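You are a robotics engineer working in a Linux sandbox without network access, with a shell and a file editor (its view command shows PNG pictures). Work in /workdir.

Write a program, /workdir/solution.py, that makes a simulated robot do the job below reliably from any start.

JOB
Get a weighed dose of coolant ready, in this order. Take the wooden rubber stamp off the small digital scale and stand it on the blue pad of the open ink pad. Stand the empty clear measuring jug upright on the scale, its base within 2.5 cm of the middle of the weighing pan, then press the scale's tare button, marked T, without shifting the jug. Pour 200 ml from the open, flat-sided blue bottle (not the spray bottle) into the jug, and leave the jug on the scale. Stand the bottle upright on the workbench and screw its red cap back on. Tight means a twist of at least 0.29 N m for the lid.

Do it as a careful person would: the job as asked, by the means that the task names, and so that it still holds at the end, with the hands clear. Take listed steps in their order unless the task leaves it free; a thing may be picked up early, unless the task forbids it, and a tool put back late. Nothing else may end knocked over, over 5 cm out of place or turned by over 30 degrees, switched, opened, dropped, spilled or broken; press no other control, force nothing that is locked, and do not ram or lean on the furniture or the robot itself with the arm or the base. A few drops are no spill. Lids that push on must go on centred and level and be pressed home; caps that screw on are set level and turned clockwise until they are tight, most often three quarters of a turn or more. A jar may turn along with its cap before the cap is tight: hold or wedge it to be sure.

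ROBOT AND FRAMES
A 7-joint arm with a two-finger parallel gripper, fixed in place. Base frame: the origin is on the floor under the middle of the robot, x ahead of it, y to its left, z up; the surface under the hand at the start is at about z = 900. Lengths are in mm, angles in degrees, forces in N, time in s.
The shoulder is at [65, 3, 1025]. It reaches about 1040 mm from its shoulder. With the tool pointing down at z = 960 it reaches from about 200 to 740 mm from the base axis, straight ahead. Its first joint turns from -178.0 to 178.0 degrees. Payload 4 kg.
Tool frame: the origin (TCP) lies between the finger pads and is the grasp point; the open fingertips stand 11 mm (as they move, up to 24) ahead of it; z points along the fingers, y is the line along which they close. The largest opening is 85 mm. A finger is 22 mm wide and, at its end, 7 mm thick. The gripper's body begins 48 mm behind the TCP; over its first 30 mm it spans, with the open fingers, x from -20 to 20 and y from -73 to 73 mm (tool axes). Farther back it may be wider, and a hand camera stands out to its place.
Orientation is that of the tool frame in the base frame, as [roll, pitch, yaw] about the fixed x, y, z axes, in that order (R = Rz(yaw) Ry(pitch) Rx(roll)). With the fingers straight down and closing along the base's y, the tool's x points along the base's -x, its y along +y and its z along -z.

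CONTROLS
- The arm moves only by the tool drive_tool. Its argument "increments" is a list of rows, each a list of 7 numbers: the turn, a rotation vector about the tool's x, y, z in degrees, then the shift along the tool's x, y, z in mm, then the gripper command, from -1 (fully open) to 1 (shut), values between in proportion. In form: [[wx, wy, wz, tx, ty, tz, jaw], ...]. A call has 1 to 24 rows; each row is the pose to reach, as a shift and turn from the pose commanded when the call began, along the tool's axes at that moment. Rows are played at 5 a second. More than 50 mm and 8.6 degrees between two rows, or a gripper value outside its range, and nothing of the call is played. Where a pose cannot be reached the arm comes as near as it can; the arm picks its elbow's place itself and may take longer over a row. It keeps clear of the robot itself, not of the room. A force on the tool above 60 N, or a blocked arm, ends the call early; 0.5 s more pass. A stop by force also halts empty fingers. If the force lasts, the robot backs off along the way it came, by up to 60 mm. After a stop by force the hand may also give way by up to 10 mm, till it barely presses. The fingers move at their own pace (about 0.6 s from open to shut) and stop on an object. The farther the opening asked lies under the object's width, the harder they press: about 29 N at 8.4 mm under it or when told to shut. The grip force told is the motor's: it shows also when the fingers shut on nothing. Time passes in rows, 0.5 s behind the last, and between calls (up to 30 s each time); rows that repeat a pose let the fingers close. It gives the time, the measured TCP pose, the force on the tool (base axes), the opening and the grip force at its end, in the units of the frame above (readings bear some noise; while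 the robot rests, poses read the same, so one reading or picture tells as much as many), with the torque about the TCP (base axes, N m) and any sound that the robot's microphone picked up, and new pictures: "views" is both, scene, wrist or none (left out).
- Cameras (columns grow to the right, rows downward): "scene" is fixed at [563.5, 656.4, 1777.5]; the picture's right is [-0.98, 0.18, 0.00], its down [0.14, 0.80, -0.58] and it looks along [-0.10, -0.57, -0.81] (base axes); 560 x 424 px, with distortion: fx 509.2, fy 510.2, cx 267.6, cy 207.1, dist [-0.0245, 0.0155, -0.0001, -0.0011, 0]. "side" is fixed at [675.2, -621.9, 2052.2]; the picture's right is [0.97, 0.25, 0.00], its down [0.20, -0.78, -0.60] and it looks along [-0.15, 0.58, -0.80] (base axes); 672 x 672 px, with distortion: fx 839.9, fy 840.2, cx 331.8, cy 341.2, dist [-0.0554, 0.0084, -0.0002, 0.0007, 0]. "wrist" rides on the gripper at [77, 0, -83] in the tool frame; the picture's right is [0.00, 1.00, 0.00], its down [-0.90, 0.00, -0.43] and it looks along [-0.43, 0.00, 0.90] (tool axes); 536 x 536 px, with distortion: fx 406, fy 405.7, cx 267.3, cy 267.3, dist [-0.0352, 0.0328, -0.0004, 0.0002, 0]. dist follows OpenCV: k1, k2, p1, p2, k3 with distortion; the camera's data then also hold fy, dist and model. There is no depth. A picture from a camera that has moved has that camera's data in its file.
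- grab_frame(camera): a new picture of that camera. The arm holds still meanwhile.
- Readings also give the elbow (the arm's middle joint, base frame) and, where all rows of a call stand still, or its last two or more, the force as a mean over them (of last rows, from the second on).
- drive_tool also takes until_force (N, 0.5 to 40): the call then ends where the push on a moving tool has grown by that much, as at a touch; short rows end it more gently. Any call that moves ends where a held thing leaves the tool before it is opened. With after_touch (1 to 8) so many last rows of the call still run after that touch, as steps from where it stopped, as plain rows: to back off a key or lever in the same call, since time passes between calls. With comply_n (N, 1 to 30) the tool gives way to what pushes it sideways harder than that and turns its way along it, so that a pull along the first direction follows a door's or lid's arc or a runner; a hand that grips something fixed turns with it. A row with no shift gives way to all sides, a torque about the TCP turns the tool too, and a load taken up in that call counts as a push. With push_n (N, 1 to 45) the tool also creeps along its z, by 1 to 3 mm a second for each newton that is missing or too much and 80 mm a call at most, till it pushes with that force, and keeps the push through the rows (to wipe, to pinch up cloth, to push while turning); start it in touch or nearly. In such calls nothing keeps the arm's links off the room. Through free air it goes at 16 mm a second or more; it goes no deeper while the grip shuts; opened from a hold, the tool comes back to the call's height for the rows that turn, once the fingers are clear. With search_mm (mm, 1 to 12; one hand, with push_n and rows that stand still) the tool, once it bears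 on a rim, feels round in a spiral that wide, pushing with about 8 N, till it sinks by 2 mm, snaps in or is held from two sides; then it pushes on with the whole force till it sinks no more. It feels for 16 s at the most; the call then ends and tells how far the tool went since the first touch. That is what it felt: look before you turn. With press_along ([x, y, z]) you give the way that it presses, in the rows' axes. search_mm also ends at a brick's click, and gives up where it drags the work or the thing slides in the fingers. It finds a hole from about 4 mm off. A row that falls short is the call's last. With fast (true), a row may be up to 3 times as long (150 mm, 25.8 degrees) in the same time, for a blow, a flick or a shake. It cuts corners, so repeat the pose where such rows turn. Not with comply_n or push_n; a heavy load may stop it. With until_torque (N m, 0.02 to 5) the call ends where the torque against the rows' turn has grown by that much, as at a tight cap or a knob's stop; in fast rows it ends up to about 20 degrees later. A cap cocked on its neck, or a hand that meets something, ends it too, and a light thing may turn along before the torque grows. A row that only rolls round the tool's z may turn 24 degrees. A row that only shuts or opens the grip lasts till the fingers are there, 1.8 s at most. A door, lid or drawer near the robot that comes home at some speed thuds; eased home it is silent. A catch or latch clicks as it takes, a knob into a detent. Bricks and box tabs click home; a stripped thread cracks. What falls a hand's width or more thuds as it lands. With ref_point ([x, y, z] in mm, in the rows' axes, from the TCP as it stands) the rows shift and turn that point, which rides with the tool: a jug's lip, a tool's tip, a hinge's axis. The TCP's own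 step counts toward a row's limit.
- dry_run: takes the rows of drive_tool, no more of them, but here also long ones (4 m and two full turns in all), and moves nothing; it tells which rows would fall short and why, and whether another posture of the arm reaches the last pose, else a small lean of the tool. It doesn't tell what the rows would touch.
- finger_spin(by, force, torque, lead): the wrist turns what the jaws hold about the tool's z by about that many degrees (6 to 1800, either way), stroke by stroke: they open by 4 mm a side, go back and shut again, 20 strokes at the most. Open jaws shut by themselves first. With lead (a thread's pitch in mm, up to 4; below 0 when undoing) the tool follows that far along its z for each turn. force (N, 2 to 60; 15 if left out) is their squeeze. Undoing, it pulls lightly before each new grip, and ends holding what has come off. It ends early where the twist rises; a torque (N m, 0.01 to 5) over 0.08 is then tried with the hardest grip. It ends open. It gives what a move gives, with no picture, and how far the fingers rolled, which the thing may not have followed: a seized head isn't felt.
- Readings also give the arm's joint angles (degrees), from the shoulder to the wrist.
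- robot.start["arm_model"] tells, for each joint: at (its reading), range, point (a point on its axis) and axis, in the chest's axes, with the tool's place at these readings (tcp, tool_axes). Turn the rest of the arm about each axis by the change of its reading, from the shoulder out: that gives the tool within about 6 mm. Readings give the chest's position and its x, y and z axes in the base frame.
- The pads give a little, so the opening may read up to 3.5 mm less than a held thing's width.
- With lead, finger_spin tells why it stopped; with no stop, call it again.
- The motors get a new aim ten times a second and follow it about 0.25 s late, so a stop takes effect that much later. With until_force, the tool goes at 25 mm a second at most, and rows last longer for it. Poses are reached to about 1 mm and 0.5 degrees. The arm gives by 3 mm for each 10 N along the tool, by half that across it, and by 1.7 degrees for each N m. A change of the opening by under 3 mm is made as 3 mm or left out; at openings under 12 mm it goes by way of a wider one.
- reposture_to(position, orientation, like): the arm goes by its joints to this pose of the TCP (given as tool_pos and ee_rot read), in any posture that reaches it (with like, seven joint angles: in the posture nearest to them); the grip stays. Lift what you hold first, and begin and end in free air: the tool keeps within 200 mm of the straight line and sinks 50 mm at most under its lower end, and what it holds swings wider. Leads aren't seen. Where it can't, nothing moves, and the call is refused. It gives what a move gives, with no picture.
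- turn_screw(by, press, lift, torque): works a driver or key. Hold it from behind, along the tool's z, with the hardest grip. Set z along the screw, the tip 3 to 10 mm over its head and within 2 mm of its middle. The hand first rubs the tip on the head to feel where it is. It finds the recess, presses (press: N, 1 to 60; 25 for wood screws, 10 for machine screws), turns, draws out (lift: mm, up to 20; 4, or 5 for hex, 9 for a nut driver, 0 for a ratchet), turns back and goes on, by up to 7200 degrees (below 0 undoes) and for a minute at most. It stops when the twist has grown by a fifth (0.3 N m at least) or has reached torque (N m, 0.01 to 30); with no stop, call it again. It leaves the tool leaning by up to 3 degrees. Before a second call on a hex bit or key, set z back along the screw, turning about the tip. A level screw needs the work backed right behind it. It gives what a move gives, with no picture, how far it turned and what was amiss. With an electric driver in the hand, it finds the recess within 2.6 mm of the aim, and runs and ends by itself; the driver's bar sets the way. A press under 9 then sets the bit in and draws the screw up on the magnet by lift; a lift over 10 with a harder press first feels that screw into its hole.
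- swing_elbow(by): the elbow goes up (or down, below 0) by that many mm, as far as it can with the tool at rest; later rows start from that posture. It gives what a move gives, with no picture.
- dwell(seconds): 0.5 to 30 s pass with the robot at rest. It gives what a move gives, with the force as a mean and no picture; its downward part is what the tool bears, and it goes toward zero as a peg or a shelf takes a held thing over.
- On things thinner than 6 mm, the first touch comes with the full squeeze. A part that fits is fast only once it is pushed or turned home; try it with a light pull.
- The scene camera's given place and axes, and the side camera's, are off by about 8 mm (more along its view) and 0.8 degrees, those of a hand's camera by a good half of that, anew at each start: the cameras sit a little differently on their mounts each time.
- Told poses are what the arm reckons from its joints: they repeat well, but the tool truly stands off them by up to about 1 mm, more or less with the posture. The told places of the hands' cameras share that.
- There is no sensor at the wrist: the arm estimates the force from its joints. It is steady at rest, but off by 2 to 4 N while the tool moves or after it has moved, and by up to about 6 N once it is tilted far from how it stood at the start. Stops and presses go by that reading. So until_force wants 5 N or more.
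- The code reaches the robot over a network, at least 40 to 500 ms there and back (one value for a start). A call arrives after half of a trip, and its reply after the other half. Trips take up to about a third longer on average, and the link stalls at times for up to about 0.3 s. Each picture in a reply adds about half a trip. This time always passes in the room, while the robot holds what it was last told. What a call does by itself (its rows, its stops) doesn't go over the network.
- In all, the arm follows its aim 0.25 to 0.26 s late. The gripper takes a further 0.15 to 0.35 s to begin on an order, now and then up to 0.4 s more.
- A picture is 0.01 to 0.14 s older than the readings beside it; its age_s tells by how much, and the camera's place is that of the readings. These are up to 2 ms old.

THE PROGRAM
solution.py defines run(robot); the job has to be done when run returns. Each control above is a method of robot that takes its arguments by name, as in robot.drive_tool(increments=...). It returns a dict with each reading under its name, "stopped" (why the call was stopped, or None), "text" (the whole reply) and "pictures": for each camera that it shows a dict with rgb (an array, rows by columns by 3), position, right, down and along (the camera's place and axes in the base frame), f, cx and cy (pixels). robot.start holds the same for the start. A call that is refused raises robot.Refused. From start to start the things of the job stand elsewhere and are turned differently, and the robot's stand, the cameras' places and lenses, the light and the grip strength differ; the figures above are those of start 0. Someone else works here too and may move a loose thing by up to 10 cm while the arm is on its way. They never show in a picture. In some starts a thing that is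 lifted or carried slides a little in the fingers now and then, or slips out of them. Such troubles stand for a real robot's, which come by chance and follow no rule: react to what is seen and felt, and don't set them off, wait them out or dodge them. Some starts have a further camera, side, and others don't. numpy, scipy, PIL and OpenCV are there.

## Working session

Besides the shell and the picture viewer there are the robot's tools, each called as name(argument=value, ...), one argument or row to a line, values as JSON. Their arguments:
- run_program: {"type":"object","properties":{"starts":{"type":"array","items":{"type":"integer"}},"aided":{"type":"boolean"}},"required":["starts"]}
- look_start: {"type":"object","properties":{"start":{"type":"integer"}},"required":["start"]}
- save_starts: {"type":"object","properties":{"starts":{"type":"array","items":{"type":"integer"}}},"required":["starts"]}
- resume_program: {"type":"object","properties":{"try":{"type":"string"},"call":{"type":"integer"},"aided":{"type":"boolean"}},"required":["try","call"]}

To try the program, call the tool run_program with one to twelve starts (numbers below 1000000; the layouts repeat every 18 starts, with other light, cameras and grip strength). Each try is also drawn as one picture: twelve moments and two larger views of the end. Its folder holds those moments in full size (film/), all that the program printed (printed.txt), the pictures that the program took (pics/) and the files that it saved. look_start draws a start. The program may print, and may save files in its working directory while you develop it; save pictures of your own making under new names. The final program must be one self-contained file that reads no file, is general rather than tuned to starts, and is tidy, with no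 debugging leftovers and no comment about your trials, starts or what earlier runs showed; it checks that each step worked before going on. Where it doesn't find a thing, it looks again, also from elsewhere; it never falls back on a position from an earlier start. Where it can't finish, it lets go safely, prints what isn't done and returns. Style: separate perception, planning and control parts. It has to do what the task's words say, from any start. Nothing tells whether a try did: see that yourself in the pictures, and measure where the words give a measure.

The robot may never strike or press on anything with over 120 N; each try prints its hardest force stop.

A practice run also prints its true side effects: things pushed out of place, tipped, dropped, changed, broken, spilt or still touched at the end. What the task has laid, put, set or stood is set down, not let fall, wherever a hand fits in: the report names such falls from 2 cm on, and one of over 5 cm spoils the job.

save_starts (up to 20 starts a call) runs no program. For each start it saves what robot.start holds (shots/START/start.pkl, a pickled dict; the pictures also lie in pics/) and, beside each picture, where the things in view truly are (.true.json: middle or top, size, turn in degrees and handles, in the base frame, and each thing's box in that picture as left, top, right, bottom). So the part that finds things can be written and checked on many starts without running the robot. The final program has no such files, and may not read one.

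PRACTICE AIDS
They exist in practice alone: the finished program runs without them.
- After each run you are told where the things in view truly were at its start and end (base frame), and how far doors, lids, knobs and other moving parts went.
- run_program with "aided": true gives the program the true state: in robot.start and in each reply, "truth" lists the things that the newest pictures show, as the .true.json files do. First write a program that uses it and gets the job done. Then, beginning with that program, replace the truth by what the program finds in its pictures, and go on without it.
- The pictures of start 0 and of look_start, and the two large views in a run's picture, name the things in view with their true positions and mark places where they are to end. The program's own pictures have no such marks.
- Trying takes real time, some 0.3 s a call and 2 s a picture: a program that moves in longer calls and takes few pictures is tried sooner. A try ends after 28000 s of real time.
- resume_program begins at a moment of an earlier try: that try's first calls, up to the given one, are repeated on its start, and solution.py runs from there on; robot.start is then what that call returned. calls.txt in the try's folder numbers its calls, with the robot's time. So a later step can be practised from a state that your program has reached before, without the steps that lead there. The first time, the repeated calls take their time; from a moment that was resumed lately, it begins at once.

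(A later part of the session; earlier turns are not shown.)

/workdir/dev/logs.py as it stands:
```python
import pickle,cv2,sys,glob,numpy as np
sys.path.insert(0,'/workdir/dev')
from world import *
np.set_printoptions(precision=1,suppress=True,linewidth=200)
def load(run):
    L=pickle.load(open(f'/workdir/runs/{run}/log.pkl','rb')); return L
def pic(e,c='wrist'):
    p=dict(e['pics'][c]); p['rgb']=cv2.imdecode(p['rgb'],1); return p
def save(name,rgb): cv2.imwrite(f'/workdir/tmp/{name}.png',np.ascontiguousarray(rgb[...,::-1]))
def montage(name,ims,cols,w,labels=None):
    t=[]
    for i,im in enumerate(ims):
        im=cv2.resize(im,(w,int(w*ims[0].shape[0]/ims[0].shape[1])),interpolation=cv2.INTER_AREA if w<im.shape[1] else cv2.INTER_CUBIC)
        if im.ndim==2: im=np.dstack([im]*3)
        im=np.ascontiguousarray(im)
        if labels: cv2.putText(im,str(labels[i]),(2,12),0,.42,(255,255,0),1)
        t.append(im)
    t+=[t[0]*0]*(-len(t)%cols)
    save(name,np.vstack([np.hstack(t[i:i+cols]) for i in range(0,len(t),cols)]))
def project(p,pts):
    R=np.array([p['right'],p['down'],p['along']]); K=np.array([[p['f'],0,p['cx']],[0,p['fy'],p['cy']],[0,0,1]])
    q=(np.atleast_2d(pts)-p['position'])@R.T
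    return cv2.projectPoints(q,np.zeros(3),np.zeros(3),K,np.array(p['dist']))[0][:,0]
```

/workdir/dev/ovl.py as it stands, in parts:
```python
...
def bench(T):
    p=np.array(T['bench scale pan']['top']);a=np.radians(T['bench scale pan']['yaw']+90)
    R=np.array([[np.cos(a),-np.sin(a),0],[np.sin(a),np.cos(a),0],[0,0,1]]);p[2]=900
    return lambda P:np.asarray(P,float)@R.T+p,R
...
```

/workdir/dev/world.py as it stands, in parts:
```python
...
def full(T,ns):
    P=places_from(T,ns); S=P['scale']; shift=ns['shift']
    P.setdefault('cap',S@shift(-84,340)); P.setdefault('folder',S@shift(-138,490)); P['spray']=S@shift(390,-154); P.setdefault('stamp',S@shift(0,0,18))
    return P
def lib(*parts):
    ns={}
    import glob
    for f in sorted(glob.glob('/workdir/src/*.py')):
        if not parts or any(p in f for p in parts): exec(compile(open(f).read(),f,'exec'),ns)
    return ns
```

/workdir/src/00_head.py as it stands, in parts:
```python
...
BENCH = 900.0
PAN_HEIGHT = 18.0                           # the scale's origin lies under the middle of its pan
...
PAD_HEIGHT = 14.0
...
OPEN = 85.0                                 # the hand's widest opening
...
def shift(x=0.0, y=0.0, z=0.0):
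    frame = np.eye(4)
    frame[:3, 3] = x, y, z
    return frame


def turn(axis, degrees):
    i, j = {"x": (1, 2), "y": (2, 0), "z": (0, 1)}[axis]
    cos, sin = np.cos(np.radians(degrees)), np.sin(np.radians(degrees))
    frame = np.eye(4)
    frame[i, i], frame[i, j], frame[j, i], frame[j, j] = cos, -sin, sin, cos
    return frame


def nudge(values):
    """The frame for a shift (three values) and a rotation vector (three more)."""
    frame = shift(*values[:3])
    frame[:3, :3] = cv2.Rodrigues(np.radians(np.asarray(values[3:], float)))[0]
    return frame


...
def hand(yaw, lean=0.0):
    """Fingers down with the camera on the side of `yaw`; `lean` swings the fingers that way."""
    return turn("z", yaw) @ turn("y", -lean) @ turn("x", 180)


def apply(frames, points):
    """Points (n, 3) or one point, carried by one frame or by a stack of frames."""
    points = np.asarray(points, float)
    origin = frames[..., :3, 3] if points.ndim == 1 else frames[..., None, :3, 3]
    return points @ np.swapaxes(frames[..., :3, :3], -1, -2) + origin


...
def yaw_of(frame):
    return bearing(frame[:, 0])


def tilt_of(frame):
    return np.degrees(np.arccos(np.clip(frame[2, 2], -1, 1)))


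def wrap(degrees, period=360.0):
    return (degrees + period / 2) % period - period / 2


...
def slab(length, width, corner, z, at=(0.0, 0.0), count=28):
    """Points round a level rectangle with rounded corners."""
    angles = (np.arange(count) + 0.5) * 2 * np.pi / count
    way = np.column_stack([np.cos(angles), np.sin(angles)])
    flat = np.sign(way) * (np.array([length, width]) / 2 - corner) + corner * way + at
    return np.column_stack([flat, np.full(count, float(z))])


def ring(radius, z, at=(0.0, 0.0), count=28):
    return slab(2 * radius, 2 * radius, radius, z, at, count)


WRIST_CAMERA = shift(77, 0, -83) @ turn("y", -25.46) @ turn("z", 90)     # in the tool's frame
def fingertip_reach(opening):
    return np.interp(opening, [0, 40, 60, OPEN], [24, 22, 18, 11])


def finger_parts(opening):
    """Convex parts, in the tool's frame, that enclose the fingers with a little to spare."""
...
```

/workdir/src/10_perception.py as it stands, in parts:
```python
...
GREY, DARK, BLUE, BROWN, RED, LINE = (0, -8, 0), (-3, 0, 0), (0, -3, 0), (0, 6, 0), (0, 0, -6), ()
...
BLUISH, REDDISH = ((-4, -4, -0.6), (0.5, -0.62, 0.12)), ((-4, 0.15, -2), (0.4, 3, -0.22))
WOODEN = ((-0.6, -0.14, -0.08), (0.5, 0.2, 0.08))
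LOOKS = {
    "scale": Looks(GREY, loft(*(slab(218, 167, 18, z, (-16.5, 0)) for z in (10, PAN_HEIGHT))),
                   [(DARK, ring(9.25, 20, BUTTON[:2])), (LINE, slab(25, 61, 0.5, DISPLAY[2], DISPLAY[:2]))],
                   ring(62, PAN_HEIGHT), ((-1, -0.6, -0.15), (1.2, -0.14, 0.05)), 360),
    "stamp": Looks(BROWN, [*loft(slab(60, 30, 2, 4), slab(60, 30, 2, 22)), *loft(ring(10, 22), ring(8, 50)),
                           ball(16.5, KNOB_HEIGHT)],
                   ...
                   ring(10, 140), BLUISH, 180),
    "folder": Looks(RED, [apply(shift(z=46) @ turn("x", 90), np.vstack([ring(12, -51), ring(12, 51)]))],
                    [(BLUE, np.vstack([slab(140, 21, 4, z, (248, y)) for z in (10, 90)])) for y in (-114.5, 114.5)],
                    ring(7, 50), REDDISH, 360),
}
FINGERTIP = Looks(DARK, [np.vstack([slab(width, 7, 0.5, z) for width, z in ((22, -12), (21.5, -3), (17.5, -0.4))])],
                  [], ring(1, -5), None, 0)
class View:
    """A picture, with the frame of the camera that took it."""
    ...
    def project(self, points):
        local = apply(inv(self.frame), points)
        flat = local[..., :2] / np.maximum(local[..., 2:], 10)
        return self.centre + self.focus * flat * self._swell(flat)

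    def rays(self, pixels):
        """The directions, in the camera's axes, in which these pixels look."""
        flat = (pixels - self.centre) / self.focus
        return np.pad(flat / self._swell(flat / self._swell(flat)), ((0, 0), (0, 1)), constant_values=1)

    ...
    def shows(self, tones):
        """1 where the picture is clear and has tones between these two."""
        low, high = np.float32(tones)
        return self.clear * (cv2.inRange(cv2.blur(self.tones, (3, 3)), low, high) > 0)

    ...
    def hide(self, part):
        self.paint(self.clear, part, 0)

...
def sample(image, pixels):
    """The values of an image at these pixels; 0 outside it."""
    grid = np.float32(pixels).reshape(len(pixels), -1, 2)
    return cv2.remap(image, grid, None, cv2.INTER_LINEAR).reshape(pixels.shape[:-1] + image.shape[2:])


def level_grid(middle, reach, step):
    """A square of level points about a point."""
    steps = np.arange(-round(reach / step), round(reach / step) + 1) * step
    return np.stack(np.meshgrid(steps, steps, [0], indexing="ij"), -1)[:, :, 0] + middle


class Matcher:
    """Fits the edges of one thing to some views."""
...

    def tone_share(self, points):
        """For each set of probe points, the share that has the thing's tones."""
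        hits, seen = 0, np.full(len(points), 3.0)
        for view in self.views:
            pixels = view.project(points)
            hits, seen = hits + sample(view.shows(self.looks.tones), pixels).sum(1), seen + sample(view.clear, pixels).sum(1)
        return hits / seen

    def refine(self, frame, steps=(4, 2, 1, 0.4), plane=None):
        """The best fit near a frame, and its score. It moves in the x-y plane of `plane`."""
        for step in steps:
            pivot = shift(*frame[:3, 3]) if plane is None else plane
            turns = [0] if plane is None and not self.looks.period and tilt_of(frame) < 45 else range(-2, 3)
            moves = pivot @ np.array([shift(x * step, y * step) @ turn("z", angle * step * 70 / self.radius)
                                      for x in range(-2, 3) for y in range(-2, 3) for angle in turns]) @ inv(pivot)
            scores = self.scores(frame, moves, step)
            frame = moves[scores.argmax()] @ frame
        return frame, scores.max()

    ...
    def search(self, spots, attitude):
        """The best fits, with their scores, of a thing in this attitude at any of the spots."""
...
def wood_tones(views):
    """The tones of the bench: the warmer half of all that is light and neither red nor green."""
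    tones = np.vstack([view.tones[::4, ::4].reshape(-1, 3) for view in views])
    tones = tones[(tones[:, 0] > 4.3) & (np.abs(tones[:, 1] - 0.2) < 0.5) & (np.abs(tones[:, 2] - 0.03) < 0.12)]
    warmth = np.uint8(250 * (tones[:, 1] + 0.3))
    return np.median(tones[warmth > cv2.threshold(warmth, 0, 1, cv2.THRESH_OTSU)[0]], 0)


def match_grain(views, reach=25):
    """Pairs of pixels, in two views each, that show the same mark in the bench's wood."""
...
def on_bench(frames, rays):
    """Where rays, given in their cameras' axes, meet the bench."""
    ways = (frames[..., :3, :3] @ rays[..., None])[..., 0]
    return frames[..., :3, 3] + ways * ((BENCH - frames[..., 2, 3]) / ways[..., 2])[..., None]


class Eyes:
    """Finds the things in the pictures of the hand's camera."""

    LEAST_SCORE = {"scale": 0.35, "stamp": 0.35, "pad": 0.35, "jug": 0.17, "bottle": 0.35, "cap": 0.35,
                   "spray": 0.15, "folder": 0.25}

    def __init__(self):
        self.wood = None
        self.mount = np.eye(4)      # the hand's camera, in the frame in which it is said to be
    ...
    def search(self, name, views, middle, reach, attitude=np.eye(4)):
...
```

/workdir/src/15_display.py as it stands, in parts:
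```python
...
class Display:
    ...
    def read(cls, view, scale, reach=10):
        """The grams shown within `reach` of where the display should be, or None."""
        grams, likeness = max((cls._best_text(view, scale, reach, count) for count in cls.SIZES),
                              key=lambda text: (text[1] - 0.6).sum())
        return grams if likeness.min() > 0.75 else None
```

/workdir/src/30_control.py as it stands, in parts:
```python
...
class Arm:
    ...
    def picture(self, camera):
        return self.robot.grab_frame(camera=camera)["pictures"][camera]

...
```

```bash
cd /workdir && python - <<'E'
p='src/10_perception.py'; s=open(p).read()
a=s.index("class Eyes:")
s=s[:a]+'''def ground(places, spots):
    """The spots, set onto the bench or onto the pan or pad that lies there."""
    spots = np.array(spots, float)
    spots[:, 2] = BENCH
    for name, half, height in (("scale", (80, 80), PAN_HEIGHT), ("pad", (55, 36), PAD_HEIGHT)):
        if name in places:
            spots[(np.abs(apply(inv(places[name]), spots)[:, :2]) < half).all(1), 2] = BENCH + height
    return spots


class Eyes:
    """Finds the things in the pictures of the hand's camera."""

    LEAST_SCORE = {"scale": 0.38, "stamp": 0.38, "pad": 0.38, "jug": 0.33, "bottle": 0.38, "cap": 0.38,
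                   "spray": 0.3, "folder": 0.38}

    def __init__(self):
        self.wood = None
        self.mount = np.eye(4)      # the hand's camera, in the frame in which it is said to be
        self.overviews = []

    def hand_view(self, picture, gap, load=()):
        """`load` holds convex parts, in the tool's frame, round a thing in the hand."""
        view = View(picture)
        view.frame = view.told @ self.mount
        view.tones -= self.wood
        for part in [*finger_parts(gap), *load]:
            view.hide(apply(view.told @ inv(WRIST_CAMERA), part))
        return view

    def take_in(self, pictures):
        """Keep these pictures as the overviews, and learn the wood's tones from them."""
        self.wood = wood_tones([View(picture) for picture in pictures])
        self.overviews = [self.hand_view(picture, OPEN) for picture in pictures]

    def calibrate(self, pictures):
        """Find how the camera really sits on the hand, from pictures taken with the hand open.

        Marks in the wood must come out at the same place from all sides, and the fingertips where
        they are.
        """
        self.take_in(pictures)
        views = self.overviews
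        pairs = [(i, views[i].rays(a)[0], j, views[j].rays(b)[0]) for i, a, j, b in match_grain(views)]
        if len(pairs) < 30:
            return False
        first, first_rays, second, second_rays = map(np.array, zip(*pairs))
        blurred = View({**pictures[0], "rgb": np.mean([picture["rgb"] for picture in pictures], 0, np.float32)})

        def grain_misses(offset):
            frames = np.array([view.told for view in views]) @ nudge(offset)
            gaps = on_bench(frames[first], first_rays) - on_bench(frames[second], second_rays)
            return np.append(gaps[:, :2], offset / [4, 4, 7, 0.3, 0.3, 0.3])

        def all_misses(offset):
            blurred.frame = WRIST_CAMERA @ nudge(offset)
            return np.append(grain_misses(offset), np.tile(0.25 * (blurred.project(tips) - tip_pixels), 30))

        rough = least_squares(grain_misses, np.zeros(6), loss="soft_l1", f_scale=0.4).x
        blurred.frame = WRIST_CAMERA @ nudge(rough)
        tips = np.array([(0, side * (OPEN / 2 + 3.5), fingertip_reach(OPEN)) for side in (1, -1)])
        fits = [Matcher(FINGERTIP, [blurred]).refine(shift(*tip), (1, 0.5, 0.2, 0.1)) for tip in tips]
        tip_pixels = blurred.project([frame[:3, 3] for frame, _ in fits])
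        self.mount = nudge(least_squares(all_misses, rough, loss="soft_l1", f_scale=0.4).x)
        self.take_in(pictures)
        return True

    def _accepts(self, name, matcher, frame, score):
        tones = matcher.tone_share(apply(frame, matcher.looks.probes)[None], unseen=1)[0]
        return score > self.LEAST_SCORE[name] and tones > 0.35

    def fit(self, name, views, guess):
        """The frame of a thing that stands about at the guess, or None."""
        matcher = Matcher(LOOKS[name], views)
        frame, score = matcher.refine(guess)
        return frame if self._accepts(name, matcher, frame, score) else None

    def find(self, name, views, places, middle, reach):
        """The frame of a thing that stands anywhere within reach of a point, or None.

        It must stand on the bench, and not where `places` has another thing.
        """
        looks = LOOKS[name]
        others = {other: frame for other, frame in places.items() if other != name}
        matcher = Matcher(looks, views)
        spots = ground(others, level_grid(middle, reach, matcher.COARSE).reshape(-1, 3))
        probes = ring(norm(looks.probes[:, :2], axis=1).mean(), looks.probes[:, 2].mean(), count=8)
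        shares = np.concatenate([matcher.tone_share(chunk[:, None] + probes) for chunk in np.array_split(spots, 3)])
        spots = spots[shares > 0.3]
        shares = shares[shares > 0.3] * self.on_bench_top(spots)
        for other in others.keys() - {"scale", "pad"} if name != "scale" else ():
            shares[norm((spots - others[other][:3, 3])[:, :2], axis=1) < 35] = 0
        fits = matcher.search(spots[shares > 0.75 * shares.max(initial=0)], np.eye(4))
        return next((frame for frame, score in fits if self._accepts(name, matcher, frame, score)), None)

    def _wood_map(self):
        """A level grid all round the robot, and where the overviews show wood on it."""
        grid = level_grid((300, 0, BENCH), 1000, 10)
        wood = np.max([sample(view.shows(WOODEN), view.project(grid)) for view in self.overviews], 0)
        wood = cv2.morphologyEx(np.uint8(wood > 0.5), cv2.MORPH_OPEN, np.ones((3, 3)))
        _, labels, stats, _ = cv2.connectedComponentsWithStats(cv2.morphologyEx(wood, cv2.MORPH_CLOSE, np.ones((5, 5))))
        return grid, labels == 1 + stats[1:, cv2.CC_STAT_AREA].argmax()

    def on_bench_top(self, spots, margin=0.0):
        """Which spots lie at least so far within the edge of the bench."""
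        grid, wood = self._wood_map()
        edge = cv2.convexHull(np.float32(grid[wood, :2]))
        return np.array([cv2.pointPolygonTest(edge, spot[:2], True) > margin for spot in spots], bool)

    def bare(self, spots, radius, known):
        """Which spots have only wood within the radius, but for what stands at the known points."""
        grid, wood = self._wood_map()
        for point in known:
            wood |= norm(grid - point, axis=-1) < 105
        free = 10 * cv2.distanceTransform(np.uint8(wood), cv2.DIST_L2, 5)
        rows, columns = np.clip(((spots - grid[0, 0])[:, :2] / 10).round(), 0, len(grid) - 1).astype(int).T
        return (free[rows, columns] > radius) & self.on_bench_top(spots, radius)

'''
s=s.replace('''    def tone_share(self, points):
        """For each set of probe points, the share that has the thing's tones."""
        hits, seen = 0, np.full(len(points), 3.0)''','''    def tone_share(self, points, unseen=0):
        """For each set of probe points, the share that has the thing's tones; `unseen` if hidden."""
        hits, seen = 3.0 * unseen, np.full(len(points), 3.0)''')
s=s.replace("turns = [0] if plane is None and not self.looks.period and tilt_of(frame) < 45 else range(-2, 3)","turns = [0] if not self.looks.period and tilt_of(frame) < 45 else range(-2, 3)")
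open(p,'w').write(s)
E
cat > tmp/t4.py <<'E'
import sys,time; sys.path.insert(0,'/workdir/dev')
from logs import *
ns=lib(); globals().update({k:v for k,v in ns.items() if k not in('load',)}); np.set_printoptions(precision=1)
ims=[]
for r in sys.argv[1:]:
    L=load(r); ey=Eyes(); t=time.time(); pics=[pic(e) for i,e in enumerate(L) if ('survey' in e['where'] and 'wrist' in e['pics']) or i==0]
    P=full([e for e in L if 'survey' in e['where']][-1]['T'],ns)
    ey.take_in(pics[:6]); f=ey.find('scale',ey.overviews,{},(300,0,900),900); print(r,'first scale',None if f is None else (f-P['scale'])[:2,3],end=' | ')
    ey.calibrate(pics); Q={}
    for name in ('scale','stamp','pad','bottle','cap','jug','folder','spray'):
        f=ey.find(name,ey.overviews,Q,(300,0,900),900)
        if f is None: print(name,None,end='; '); continue
        Q[name]=f; print(name,round(norm((f-P[name])[:3,3]),1),round(wrap(yaw_of(f)-yaw_of(P[name]),LOOKS[name].period or 1)),end='; ')
    print(round(time.time()-t,1))
    grid,wood=ey._wood_map(); g=grid.reshape(-1,3); b=ey.bare(g,70,[Q['jug'][:3,3],Q['bottle'][:3,3]]).reshape(wood.shape); top=ey.on_bench_top(g).reshape(wood.shape)
    x=apply(inv(P['scale']),g)[:,0].reshape(wood.shape); im=np.uint8(np.dstack([wood*200,b*200,top*200])); im[(abs(x+152)<5)|(abs(x-516)<5)]=255; ims.append(im)
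montage('m',ims,6,200)
E
python tmp/t4.py 012_start{1..6}
```

```text
012_start1 first scale [-5.6 -0.8] | scale 2.0 0; stamp 1.6 0; pad 1.2 0; bottle 1.1 1; cap 2.0 0; jug 3.0 1; folder None; spray 11.3 12; 25.1
012_start2 first scale [-0.6  1.8] | scale 0.0 0; stamp 0.6 0; pad 2.8 1; bottle 1.1 0; cap 0.7 0; jug 1.2 2; folder None; spray 18.4 -69; 26.2
012_start3 first scale [-0.4  4.4] | scale 2.8 0; stamp 2.1 0; pad 1.1 0; bottle 1.7 0; cap 2.6 0; jug 3.0 2; folder None; spray 18.8 0; 22.4
012_start4 first scale [5.4 7.4] | scale 2.4 1; stamp 2.6 1; pad 6.1 1; bottle 2.2 1; cap 1.5 0; jug 3.9 0; folder 1.1 -179; spray 520.9 -60; 24.4
012_start5 first scale [-1. -5.] | scale 0.6 0; stamp 0.4 0; pad 1.7 0; bottle 0.0 0; cap 0.4 0; jug 1.7 0; folder None; spray None; 21.0
012_start6 first scale [-3.  4.] | scale 1.0 1; stamp 1.1 0; pad 1.5 0; bottle 0.8 -1; cap 1.0 0; jug 1.0 -1; folder 0.7 -180; spray None; 26.8
```

View /workdir/tmp/m.png

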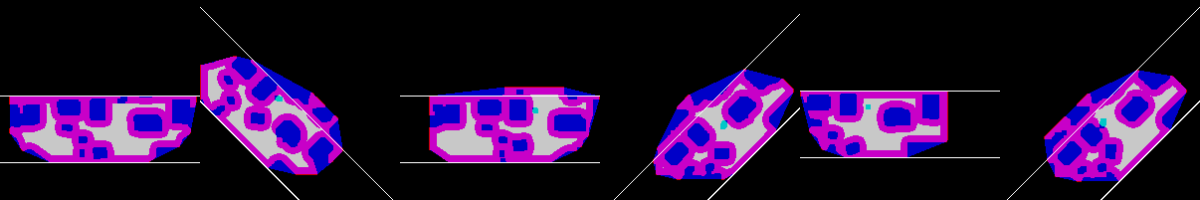

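```bash
cd /workdir && cat > tmp/t12.py <<'E'
import sys,time; sys.path.insert(0,'/workdir/dev')
from logs import *
ns=lib(); globals().update({k:v for k,v in ns.items() if k not in('load',)}); np.set_printoptions(precision=1)
ims=[]
for s in (2,3,4):
    L=load(f'012_start{s}'); ey=Eyes(); pics=[pic(e) for i,e in enumerate(L) if ('survey' in e['where'] and 'wrist' in e['pics']) or i==0]
    P=full([e for e in L if 'survey' in e['where']][-1]['T'],ns); ey.calibrate(pics)
    m=Matcher(LOOKS['folder'],ey.overviews)
    for fl in(0,180):
        f,sc=m.refine(P['folder']@turn('z',fl)); print(s,fl,sc,m.tone_share(apply(f,m.looks.probes)[None]),ey.on_bench_top(f[None,:3,3]))
    grid=level_grid((300,0,900),800,4); acc=0;n=1e-3
    for p,v in zip(pics,ey.overviews):
        px=v.project(grid); w=sample(v.clear,px)[...,None]; acc=acc+w*sample(p['rgb'],px); n=n+w
    ims.append(np.uint8(acc/n))
montage('m',ims,3,400)
E
python tmp/t12.py
```

```text
2 0 0.27651146678109645 [0.9] [ True]
2 180 0.180019556922841 [0.9] [ True]
3 0 0.299040286785252 [0.9] [ True]
3 180 0.19348290838830273 [0.9] [ True]
4 0 0.3928876501802967 [1.] [ True]
4 180 0.479992820644968 [1.] [ True]
```

View /workdir/tmp/m.png

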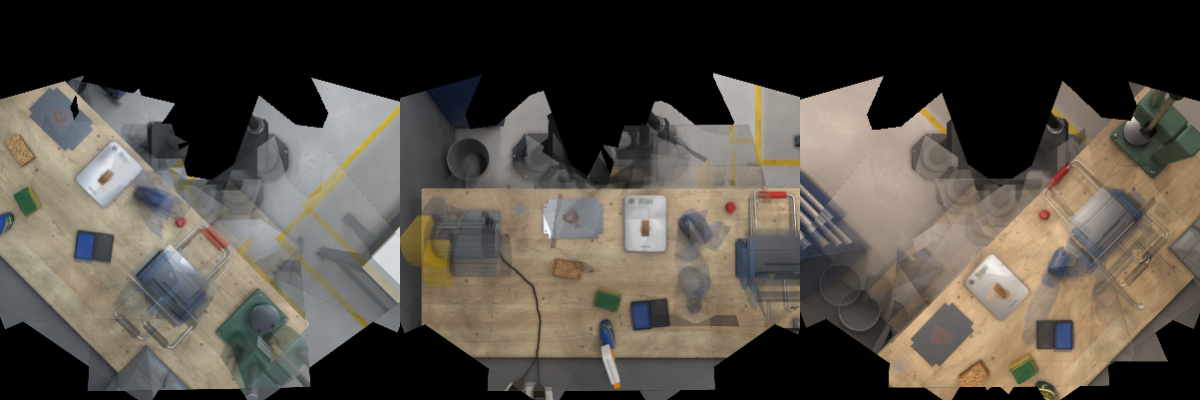

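```bash
cd /workdir && python - <<'E'
p='src/10_perception.py'; s=open(p).read()
a=s.index("    def _wood_map(self):")
s=s[:a].rstrip()+"\n\n"
s=s.replace("def ground(places, spots):",'''class BenchMap:
    """Where some views show the bench's top."""

    STEP = 10.0

    def __init__(self, views):
        self.grid = level_grid((300, 0, BENCH), 1000, self.STEP)
        wooden, seen = np.sum([[sample(image, view.project(self.grid)) for image in (view.shows(WOODEN), view.clear)]
                               for view in views], 0)
        self.wood = cv2.morphologyEx(np.uint8(wooden > 0.5), cv2.MORPH_CLOSE, np.ones((4, 4)))
        _, labels, stats, _ = cv2.connectedComponentsWithStats(self.wood)
        agreed = (labels == 1 + stats[1:, cv2.CC_STAT_AREA].argmax()) & (wooden > 0.6 * seen)
        broad = cv2.morphologyEx(np.uint8(agreed), cv2.MORPH_OPEN, np.ones((6, 6)))
        self.edge = cv2.convexHull(np.float32(self.grid[broad > 0, :2]))

    def depth(self, spots):
        """How far each spot lies within the bench's edge."""
        return np.array([cv2.pointPolygonTest(self.edge, spot[:2], True) for spot in spots])

    def bare(self, spots, radius, known):
        """Which spots have only wood within the radius, but for what stood at the known points."""
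        wood = self.wood | np.any([norm(self.grid - point, axis=-1) < 105 for point in known], 0)
        free = self.STEP * cv2.distanceTransform(wood, cv2.DIST_L2, 5)
        cells = np.clip(((spots - self.grid[0, 0])[:, :2] / self.STEP).round(), 0, len(self.grid) - 1).astype(int)
        return np.minimum(free[cells[:, 0], cells[:, 1]], self.depth(spots)) > radius


def ground(places, spots):''')
s=s.replace("""        self.overviews = [self.hand_view(picture, OPEN) for picture in pictures]
""","""        self.overviews = [self.hand_view(picture, OPEN) for picture in pictures]
        self.bench = BenchMap(self.overviews)
""").replace("        self.overviews = []\n","        self.overviews, self.bench = [], None\n").replace("self.on_bench_top(spots)","(self.bench.depth(spots) > -30)")
s=s.replace("""ring(12, 51)]))],
                    [(BLUE, np.vstack([slab(140, 21, 4, z, (248, y)) for z in (10, 90)])) for y in (-114.5, 114.5)],
                    ring(7, 50), REDDISH, 360),""","""ring(12, 51)]))], [],
                    ring(7, 50), REDDISH, 180),""")
open(p,'w').write(s)
p='tmp/t4.py'; s=open(p).read()
s=s.replace("grid,wood=ey._wood_map()","grid,wood=ey.bench.grid,ey.bench.wood").replace("ey.bare(","ey.bench.bare(").replace("ey.on_bench_top(g)","(ey.bench.depth(g)>0)").replace("LOOKS[name].period or 1))","LOOKS[name].period or 1),1)")
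open(p,'w').write(s)
E
python tmp/t4.py 012_start{1..6}
```

```text
012_start1 first scale [-5.6 -0.8] | scale 2.0 0.5; stamp 1.6 0.0; pad 1.2 0.3; bottle 1.1 1.5; cap 2.0 0.0; jug 3.0 1.0; folder 2.1 0.0; spray 11.3 12.5; 23.5
012_start2 first scale [-0.6  1.8] | scale 0.0 0.5; stamp 0.6 0.0; pad 2.8 1.1; bottle 1.1 -0.2; cap 0.7 0.0; jug 1.2 2.2; folder 1.1 0.0; spray 18.4 -69.0; 15.1
012_start3 first scale [-0.4  4.4] | scale 2.8 0.5; stamp 2.1 0.0; pad 1.1 0.4; bottle 1.7 -0.3; cap 2.6 0.0; jug 3.0 1.8; folder 4.6 0.0; spray 18.8 -0.3; 14.9
012_start4 first scale [5.4 7.4] | scale 2.4 0.7; stamp 2.6 1.3; pad 6.1 0.6; bottle 2.2 0.9; cap 1.5 0.0; jug 3.9 -0.3; folder 1.1 0.5; spray 520.9 -60.3; 14.0
012_start5 first scale [-1. -5.] | scale 0.6 0.4; stamp 0.4 0.0; pad 1.7 -0.3; bottle 0.0 -0.2; cap 0.4 0.0; jug 1.7 -0.1; folder None; spray None; 14.4
012_start6 first scale [-3.  4.] | scale 1.0 0.7; stamp 1.1 0.0; pad 1.5 -0.1; bottle 0.8 -1.1; cap 1.0 0.0; jug 1.0 -1.2; folder 0.7 0.0; spray None; 15.4
```

View /workdir/tmp/m.png

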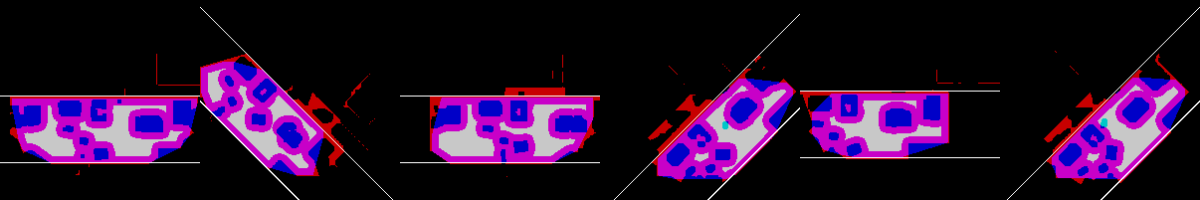

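```bash
cd /workdir && head -22 runs/012_start5/trace.txt | cut -c1-190; cat > tmp/t12.py <<'E'
import sys,time; sys.path.insert(0,'/workdir/dev')
from logs import *
L=load(sys.argv[1]); pics=[pic(e)['rgb'] for i,e in enumerate(L) if ('survey' in e['where'] and 'wrist' in e['pics']) or i==0]
montage('m',pics,5,230)
E
python tmp/t12.py 012_start5
```

```text
0  0.0 start p[376.7, 1.3, 1256.0] F[0.0, 0.0, 0.0] Mz0.0 gap 85.2/0.1 q[115, -22, 77, 65, 24, 118, 153] 
1 dev_run/survey/look_round/travel/repose 4.6 repost p[383.5, 32.8, 1394.3] F[-0.7, -2.3, 0.2] Mz-0.05 gap 85.2/0.0 q[59, -5, 40, 46, 12, 113, 77]  miss 1
2 dev_run/survey/look_round/travel/repose 9.2 repost p[513.9, 3.7, 1414.6] F[0.5, 0.4, 1.9] Mz-0.12 gap 85.2/0.1 q[2, 12, 3, 27, -1, 108, 1]  miss 3
3 dev_run/survey/look_round/repose 11.6 repost p[430.0, 262.4, 1414.7] F[-0.3, -1.9, 0.8] Mz-0.11 gap 85.2/0.1 q[34, 13, -3, 27, 2, 109, -1]  miss 5
4 dev_run/survey/look_round/repose 13.8 repost p[213.4, 426.7, 1414.7] F[-0.9, -1.1, 1.6] Mz-0.21 gap 85.2/0.0 q[69, 12, -3, 28, 2, 108, -1]  miss 3
5 dev_run/survey/look_round/look       picture wrist
6 dev_run/survey/look_round/repose 16.3 repost p[431.2, 261.2, 1414.8] F[-0.7, 0.9, 2.4] Mz-0.22 gap 85.2/0.1 q[36, 12, 2, 27, -1, 108, 0]  miss 2
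7 dev_run/survey/look_round/look       picture wrist
8 dev_run/survey/look_round/repose 18.7 repost p[514.0, 1.2, 1414.9] F[-0.2, -0.5, 1.8] Mz-0.02 gap 85.2/0.0 q[0, 12, 1, 28, -1, 108, 0]  miss 1
9 dev_run/survey/look_round/look       picture wrist
10 dev_run/survey/look_round/repose 21.2 repost p[432.5, -259.9, 1413.9] F[1.5, -0.5, 1.1] Mz-0.02 gap 85.2/0.1 q[-32, 12, 5, 27, -2, 109, 1]  miss 5
11 dev_run/survey/look_round/look       picture wrist
12 dev_run/survey/look_round/repose 23.6 repost p[216.2, -425.4, 1415.6] F[0.6, 0.2, 0.4] Mz-0.1 gap 85.2/0.0 q[-67, 12, 6, 28, -3, 109, 1]  miss 6
13 dev_run/survey/look_round/look       picture wrist
14 dev_run/survey/look_at/travel/repose 28.5 repost p[418.2, -403.1, 1214.5] F[0.0, -0.2, 1.4] Mz0.11 gap 85.2/0.1 q[-28, 27, 2, 51, 34, 97, -79]  miss 2
15 dev_run/survey/look_at/look       picture wrist
16 dev_run/survey/look_at/travel/repose 33.5 repost p[323.1, -450.3, 1160.1] F[2.7, 0.1, 2.5] Mz-0.17 gap 85.2/0.1 q[-59, 26, 1, 51, -1, 97, 1]  miss 0
17 dev_run/survey/look_at/travel/repose 38.2 repost p[235.6, -509.4, 1214.1] F[1.6, -0.4, 0.0] Mz-0.15 gap 85.2/0.0 q[-91, 27, -2, 51, -34, 97, 79]  miss 2
18 dev_run/survey/look_at/look       picture wrist
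19 dev_run/move_stamp/transfer/take/come_up/grip/hold_still 39.8 drive_ p[235.6, -509.4, 1214.1] F[1.6, -0.4, 0.0] Mz-0.13 gap 65.2/0.1 q[-91, 27, -2, 51, -34, 97, 79] 
20 dev_run/move_stamp/transfer/take/come_up/travel/repose 42.6 repost p[286.3, -507.9, 1120.8] F[0.0, 1.1, 1.3] Mz-0.03 gap 65.2/0.1 q[-74, 18, 2, 78, -18, 65, 40]  miss 3
21 dev_run/move_stamp/transfer/take/come_up/travel/repose 45.4 repost p[330.8, -462.6, 1070.2] F[1.7, -1.3, 1.8] Mz-0.08 gap 65.2/0.0 q[-56, 9, 4, 104, -1, 32, 1]  miss 4
```

View /workdir/tmp/m.png

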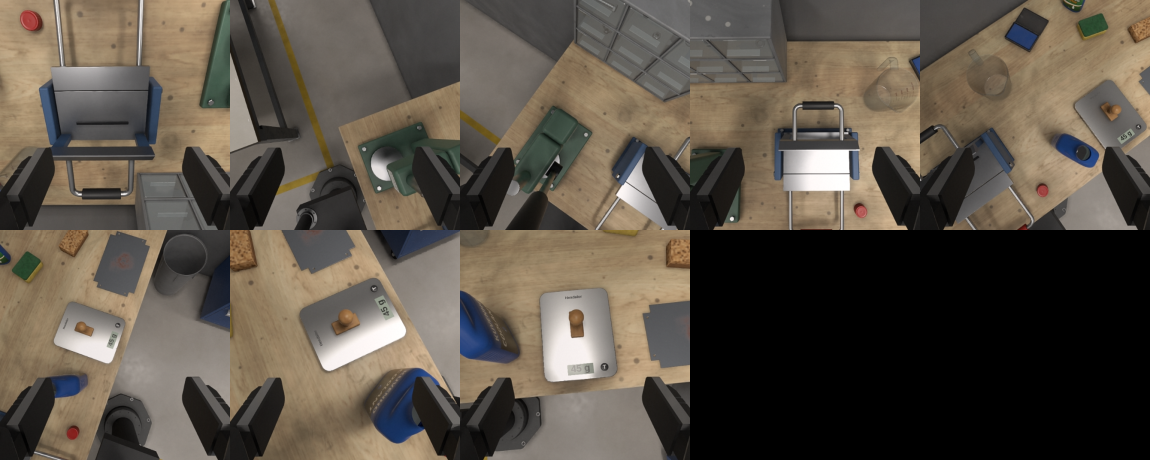

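```bash
cd /workdir && ls runs/012_start6; for s in 4 6; do grep -A40 'put_cap_on/confirm' runs/012_start$s/trace.txt | grep -v picture | sed 's/dev_run.put_cap_on.//' | cut -c1-330; done; python - <<'E'
import sys; sys.path.insert(0,'/workdir/dev')
from logs import *
for s in range(1,7):
    L=load(f'012_start{s}'); print(s,[(e['T']['lid']['yaw'] if 'yaw' in e['T']['lid'] else None,e['T']['lid']['foot_top_z'][0],e['T']['coolant bottle']['yaw'],round(e['rep']['joint angles'][6]),e['rep']['moment'][2]) for e in L[-22:] if e['pics']])
print(L[-1]['T']['lid'],L[-1]['T']['coolant bottle'],L[-1]['T']['measuring jug'])
E
```

```text
calls.txt
film
film.png
log.pkl
pics
printed.txt
solution.py
trace.txt
162 move/drive 293.2 drive_ p[524.6, 231.6, 1158.1] F[0.6, 1.3, 0.1] Mz0.02 gap 38.9/25.5 q[12, 34, -37, 44, 20, 106, 154] 
164 feel/drive 296.1 drive_ p[524.3, 232.0, 1147.1] F[0.7, -0.3, 0.4] Mz0.16 gap 38.9/26.4 q[11, 34, -37, 46, 20, 104, 154] ["stopped in row 9: the force on the tool changed by as much as was asked; the commanded pose now lies on the row's line, as far along as the tool got"]
166 hold_still 297.8 drive_ p[523.4, 232.3, 1146.5] F[0.7, 0.6, 20.5] Mz0.08 gap 38.9/26.0 q[11, 33, -37, 48, 20, 103, 153] 
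167 roll 300.6 drive_ p[522.8, 233.2, 1129.7] F[-0.2, 2.1, 22.7] Mz0.16 gap 38.9/25.9 q[17, 31, -20, 52, 11, 98, 78] 
169 roll 303.8 drive_ p[523.9, 232.7, 1128.6] F[1.2, 3.0, 21.7] Mz0.06 gap 38.9/26.2 q[24, 29, -4, 53, 2, 97, 4] 
171 roll 307.0 drive_ p[523.6, 231.6, 1127.4] F[1.1, 1.9, 21.8] Mz0.03 gap 38.9/25.3 q[32, 29, 12, 53, -6, 98, -71] 
173 roll 310.7 drive_ p[523.7, 230.7, 1126.7] F[0.6, 1.0, 1.0] Mz-0.02 gap 38.9/25.8 q[38, 29, 24, 54, -12, 98, -127] ['stopped in row 6: the torque grew by the amount asked; the commanded pose is now the measured one']
175 roll 312.7 drive_ p[523.4, 230.2, 1126.6] F[-0.7, 0.3, 21.9] Mz0.36 gap 38.9/25.5 q[40, 29, 28, 55, -14, 97, -145] 
177 drive 313.9 drive_ p[523.3, 230.3, 1126.6] F[-1.3, -0.3, 10.9] Mz0.2 gap 38.9/25.9 q[40, 29, 28, 55, -14, 98, -145] 
178 release/grip/hold_still 316.1 drive_ p[523.4, 230.1, 1126.6] F[0.7, 0.5, -0.3] Mz0.05 gap 85.2/0.0 q[40, 29, 28, 55, -14, 98, -145] 
179 back_out/move/drive 317.4 drive_ p[523.6, 230.6, 1164.8] F[1.8, 0.6, 0.2] Mz0.0 gap 85.2/0.0 q[38, 31, 28, 45, -15, 106, -146] 
163 move/drive 306.2 drive_ p[504.2, 25.7, 1158.4] F[-0.1, 0.0, -0.4] Mz0.01 gap 39.3/24.2 q[-14, 21, -28, 62, 10, 99, 157] 
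165 feel/drive 310.3 drive_ p[503.8, 26.6, 1136.8] F[-0.5, 0.6, 0.3] Mz-0.03 gap 39.3/23.8 q[-15, 20, -29, 67, 10, 95, 157] ["stopped in row 14: the force on the tool changed by as much as was asked; the commanded pose now lies on the row's line, as far along as the tool got"]
167 hold_still 312.1 drive_ p[503.6, 26.7, 1136.7] F[-1.3, -0.4, 19.4] Mz-0.07 gap 39.3/23.6 q[-15, 20, -29, 68, 10, 94, 157] 
168 roll 314.9 drive_ p[504.0, 27.2, 1135.6] F[-1.2, 2.0, 21.8] Mz0.0 gap 39.3/24.0 q[-6, 18, -14, 68, 5, 93, 81] 
170 roll 318.2 drive_ p[504.1, 26.6, 1134.4] F[1.1, 1.7, 20.9] Mz0.14 gap 39.3/24.0 q[3, 18, 0, 69, 0, 93, 5] 
172 roll 321.5 drive_ p[504.1, 26.2, 1133.1] F[0.3, 1.5, 18.6] Mz0.05 gap 39.3/24.1 q[12, 18, 14, 70, -4, 92, -71] 
174 roll 324.4 drive_ p[503.5, 25.2, 1132.3] F[-1.1, 0.8, 0.1] Mz0.05 gap 39.3/23.3 q[16, 18, 20, 70, -6, 93, -102] ['stopped in row 4: the torque grew by the amount asked; the commanded pose is now the measured one']
176 roll 326.4 drive_ p[504.6, 25.4, 1131.3] F[-0.5, -0.9, 19.3] Mz0.22 gap 39.6/23.1 q[18, 17, 23, 71, -7, 91, -121] 
178 drive 327.8 drive_ p[504.6, 25.5, 1131.2] F[0.2, -0.2, 7.2] Mz0.16 gap 39.6/23.9 q[18, 18, 23, 71, -7, 92, -121] 
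179 release/grip/hold_still 330.2 drive_ p[504.7, 25.6, 1131.2] F[-0.4, 0.8, 0.8] Mz0.03 gap 85.2/0.1 q[18, 18, 23, 71, -7, 92, -121] 
180 back_out/move/drive 331.6 drive_ p[503.3, 24.8, 1172.4] F[-0.2, 0.5, -3.0] Mz-0.07 gap 85.2/0.0 q[17, 18, 23, 62, -8, 100, -121] 
1 [(160.0, 1149.0, 150.0, 164, 0.02), (160.0, 1128.0, 150.0, 165, 0.21), (160.0, 1107.0, 150.0, 164, 0.11), (80.0, 1106.0, 150.0, 84, 0.08), (0.0, 1106.0, 150.0, 5, 0.16), (-80.0, 1105.0, 150.0, -75, 0.14), (-105.0, 1105.0, 142.0, -100, 0.02), (-125.0, 1105.0, 123.0, -120, 0.52), (-125.0, 1105.0, 123.0, -121, 0.08)]
2 [(46.0, 1150.0, 64.0, 164, 0.06), (46.0, 1129.0, 64.0, 164, 0.03), (46.0, 1107.0, 64.0, 164, -0.04), (-34.0, 1107.0, 64.0, 85, 0.04), (-114.0, 1106.0, 64.0, 5, -0.02), (166.0, 1105.0, 64.0, -75, 0.01), (141.0, 1105.0, 58.0, -101, -0.05), (121.0, 1104.0, 39.0, -120, 0.31), (121.0, 1105.0, 38.0, -121, -0.02)]
3 [(150.0, 1154.0, 0.0, 154, 0.03), (150.0, 1129.0, 0.0, 154, 0.17), (150.0, 1107.0, 0.0, 152, 0.11), (71.0, 1107.0, 0.0, 78, 0.04), (-10.0, 1106.0, 0.0, 3, 0.15), (-89.0, 1105.0, 0.0, -72, 0.11), (-113.0, 1105.0, -2.0, -95, 0.12), (-130.0, 1104.0, -18.0, -113, 0.58), (-130.0, 1105.0, -18.0, -114, 0.2)]
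4 [(-91.0, 1159.0, 88.0, 155, -0.06), (-91.0, 1134.0, 88.0, 154, 0.02), (-91.0, 1123.0, 88.0, 154, 0.16), (-171.0, 1107.0, 87.0, 78, 0.16), (109.0, 1106.0, 87.0, 4, 0.06), (29.0, 1105.0, 87.0, -71, 0.03), (-31.0, 1105.0, 57.0, -127, -0.02), (-50.0, 1105.0, 38.0, -145, 0.36), (-50.0, 1105.0, 38.0, -146, 0.0)]
5 [(-174.0, 1152.0, 26.0, 157, -0.04), (-174.0, 1130.0, 26.0, 157, -0.02), (-174.0, 1107.0, 26.0, 157, -0.05), (107.0, 1107.0, 26.0, 82, -0.11), (27.0, 1106.0, 25.0, 6, 0.01), (-54.0, 1105.0, 25.0, -70, -0.08), (-78.0, 1105.0, 19.0, -93, -0.01), (-96.0, 1105.0, 1.0, -112, 0.34), (-97.0, 1105.0, 1.0, -112, -0.05)]
6 [(-107.0, 1151.0, 90.0, 157, -0.07), (-107.0, 1130.0, 90.0, 157, 0.01), (-107.0, 1107.0, 90.0, 157, -0.03), (173.0, 1107.0, 90.0, 81, 0.0), (93.0, 1106.0, 90.0, 5, 0.14), (13.0, 1105.0, 90.0, -71, 0.05), (-19.0, 1105.0, 74.0, -102, 0.05), (-37.0, 1105.0, 56.0, -121, 0.22), (-38.0, 1105.0, 56.0, -121, -0.07)]
{'name': 'lid', 'centre': [506.0, 26.0, 1116.0], 'size': [40.0, 40.0, 22.0], 'yaw': -38.0, 'tilt': 0, 'foot_top_z': [1105.0, 1127.0]} {'name': 'coolant bottle', 'centre': [506.0, 26.0, 1011.0], 'size': [117.0, 58.0, 223.0], 'yaw': 56.0, 'tilt': 0, 'foot_top_z': [900.0, 1123.0]} {'name': 'measuring jug', 'centre': [673.0, -65.0, 990.0], 'size': [173.0, 120.0, 145.0], 'yaw': 43.0, 'tilt': 0, 'foot_top_z': [918.0, 1063.0], 'handles': [[733.0, -11.0, 998.0]]}
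```

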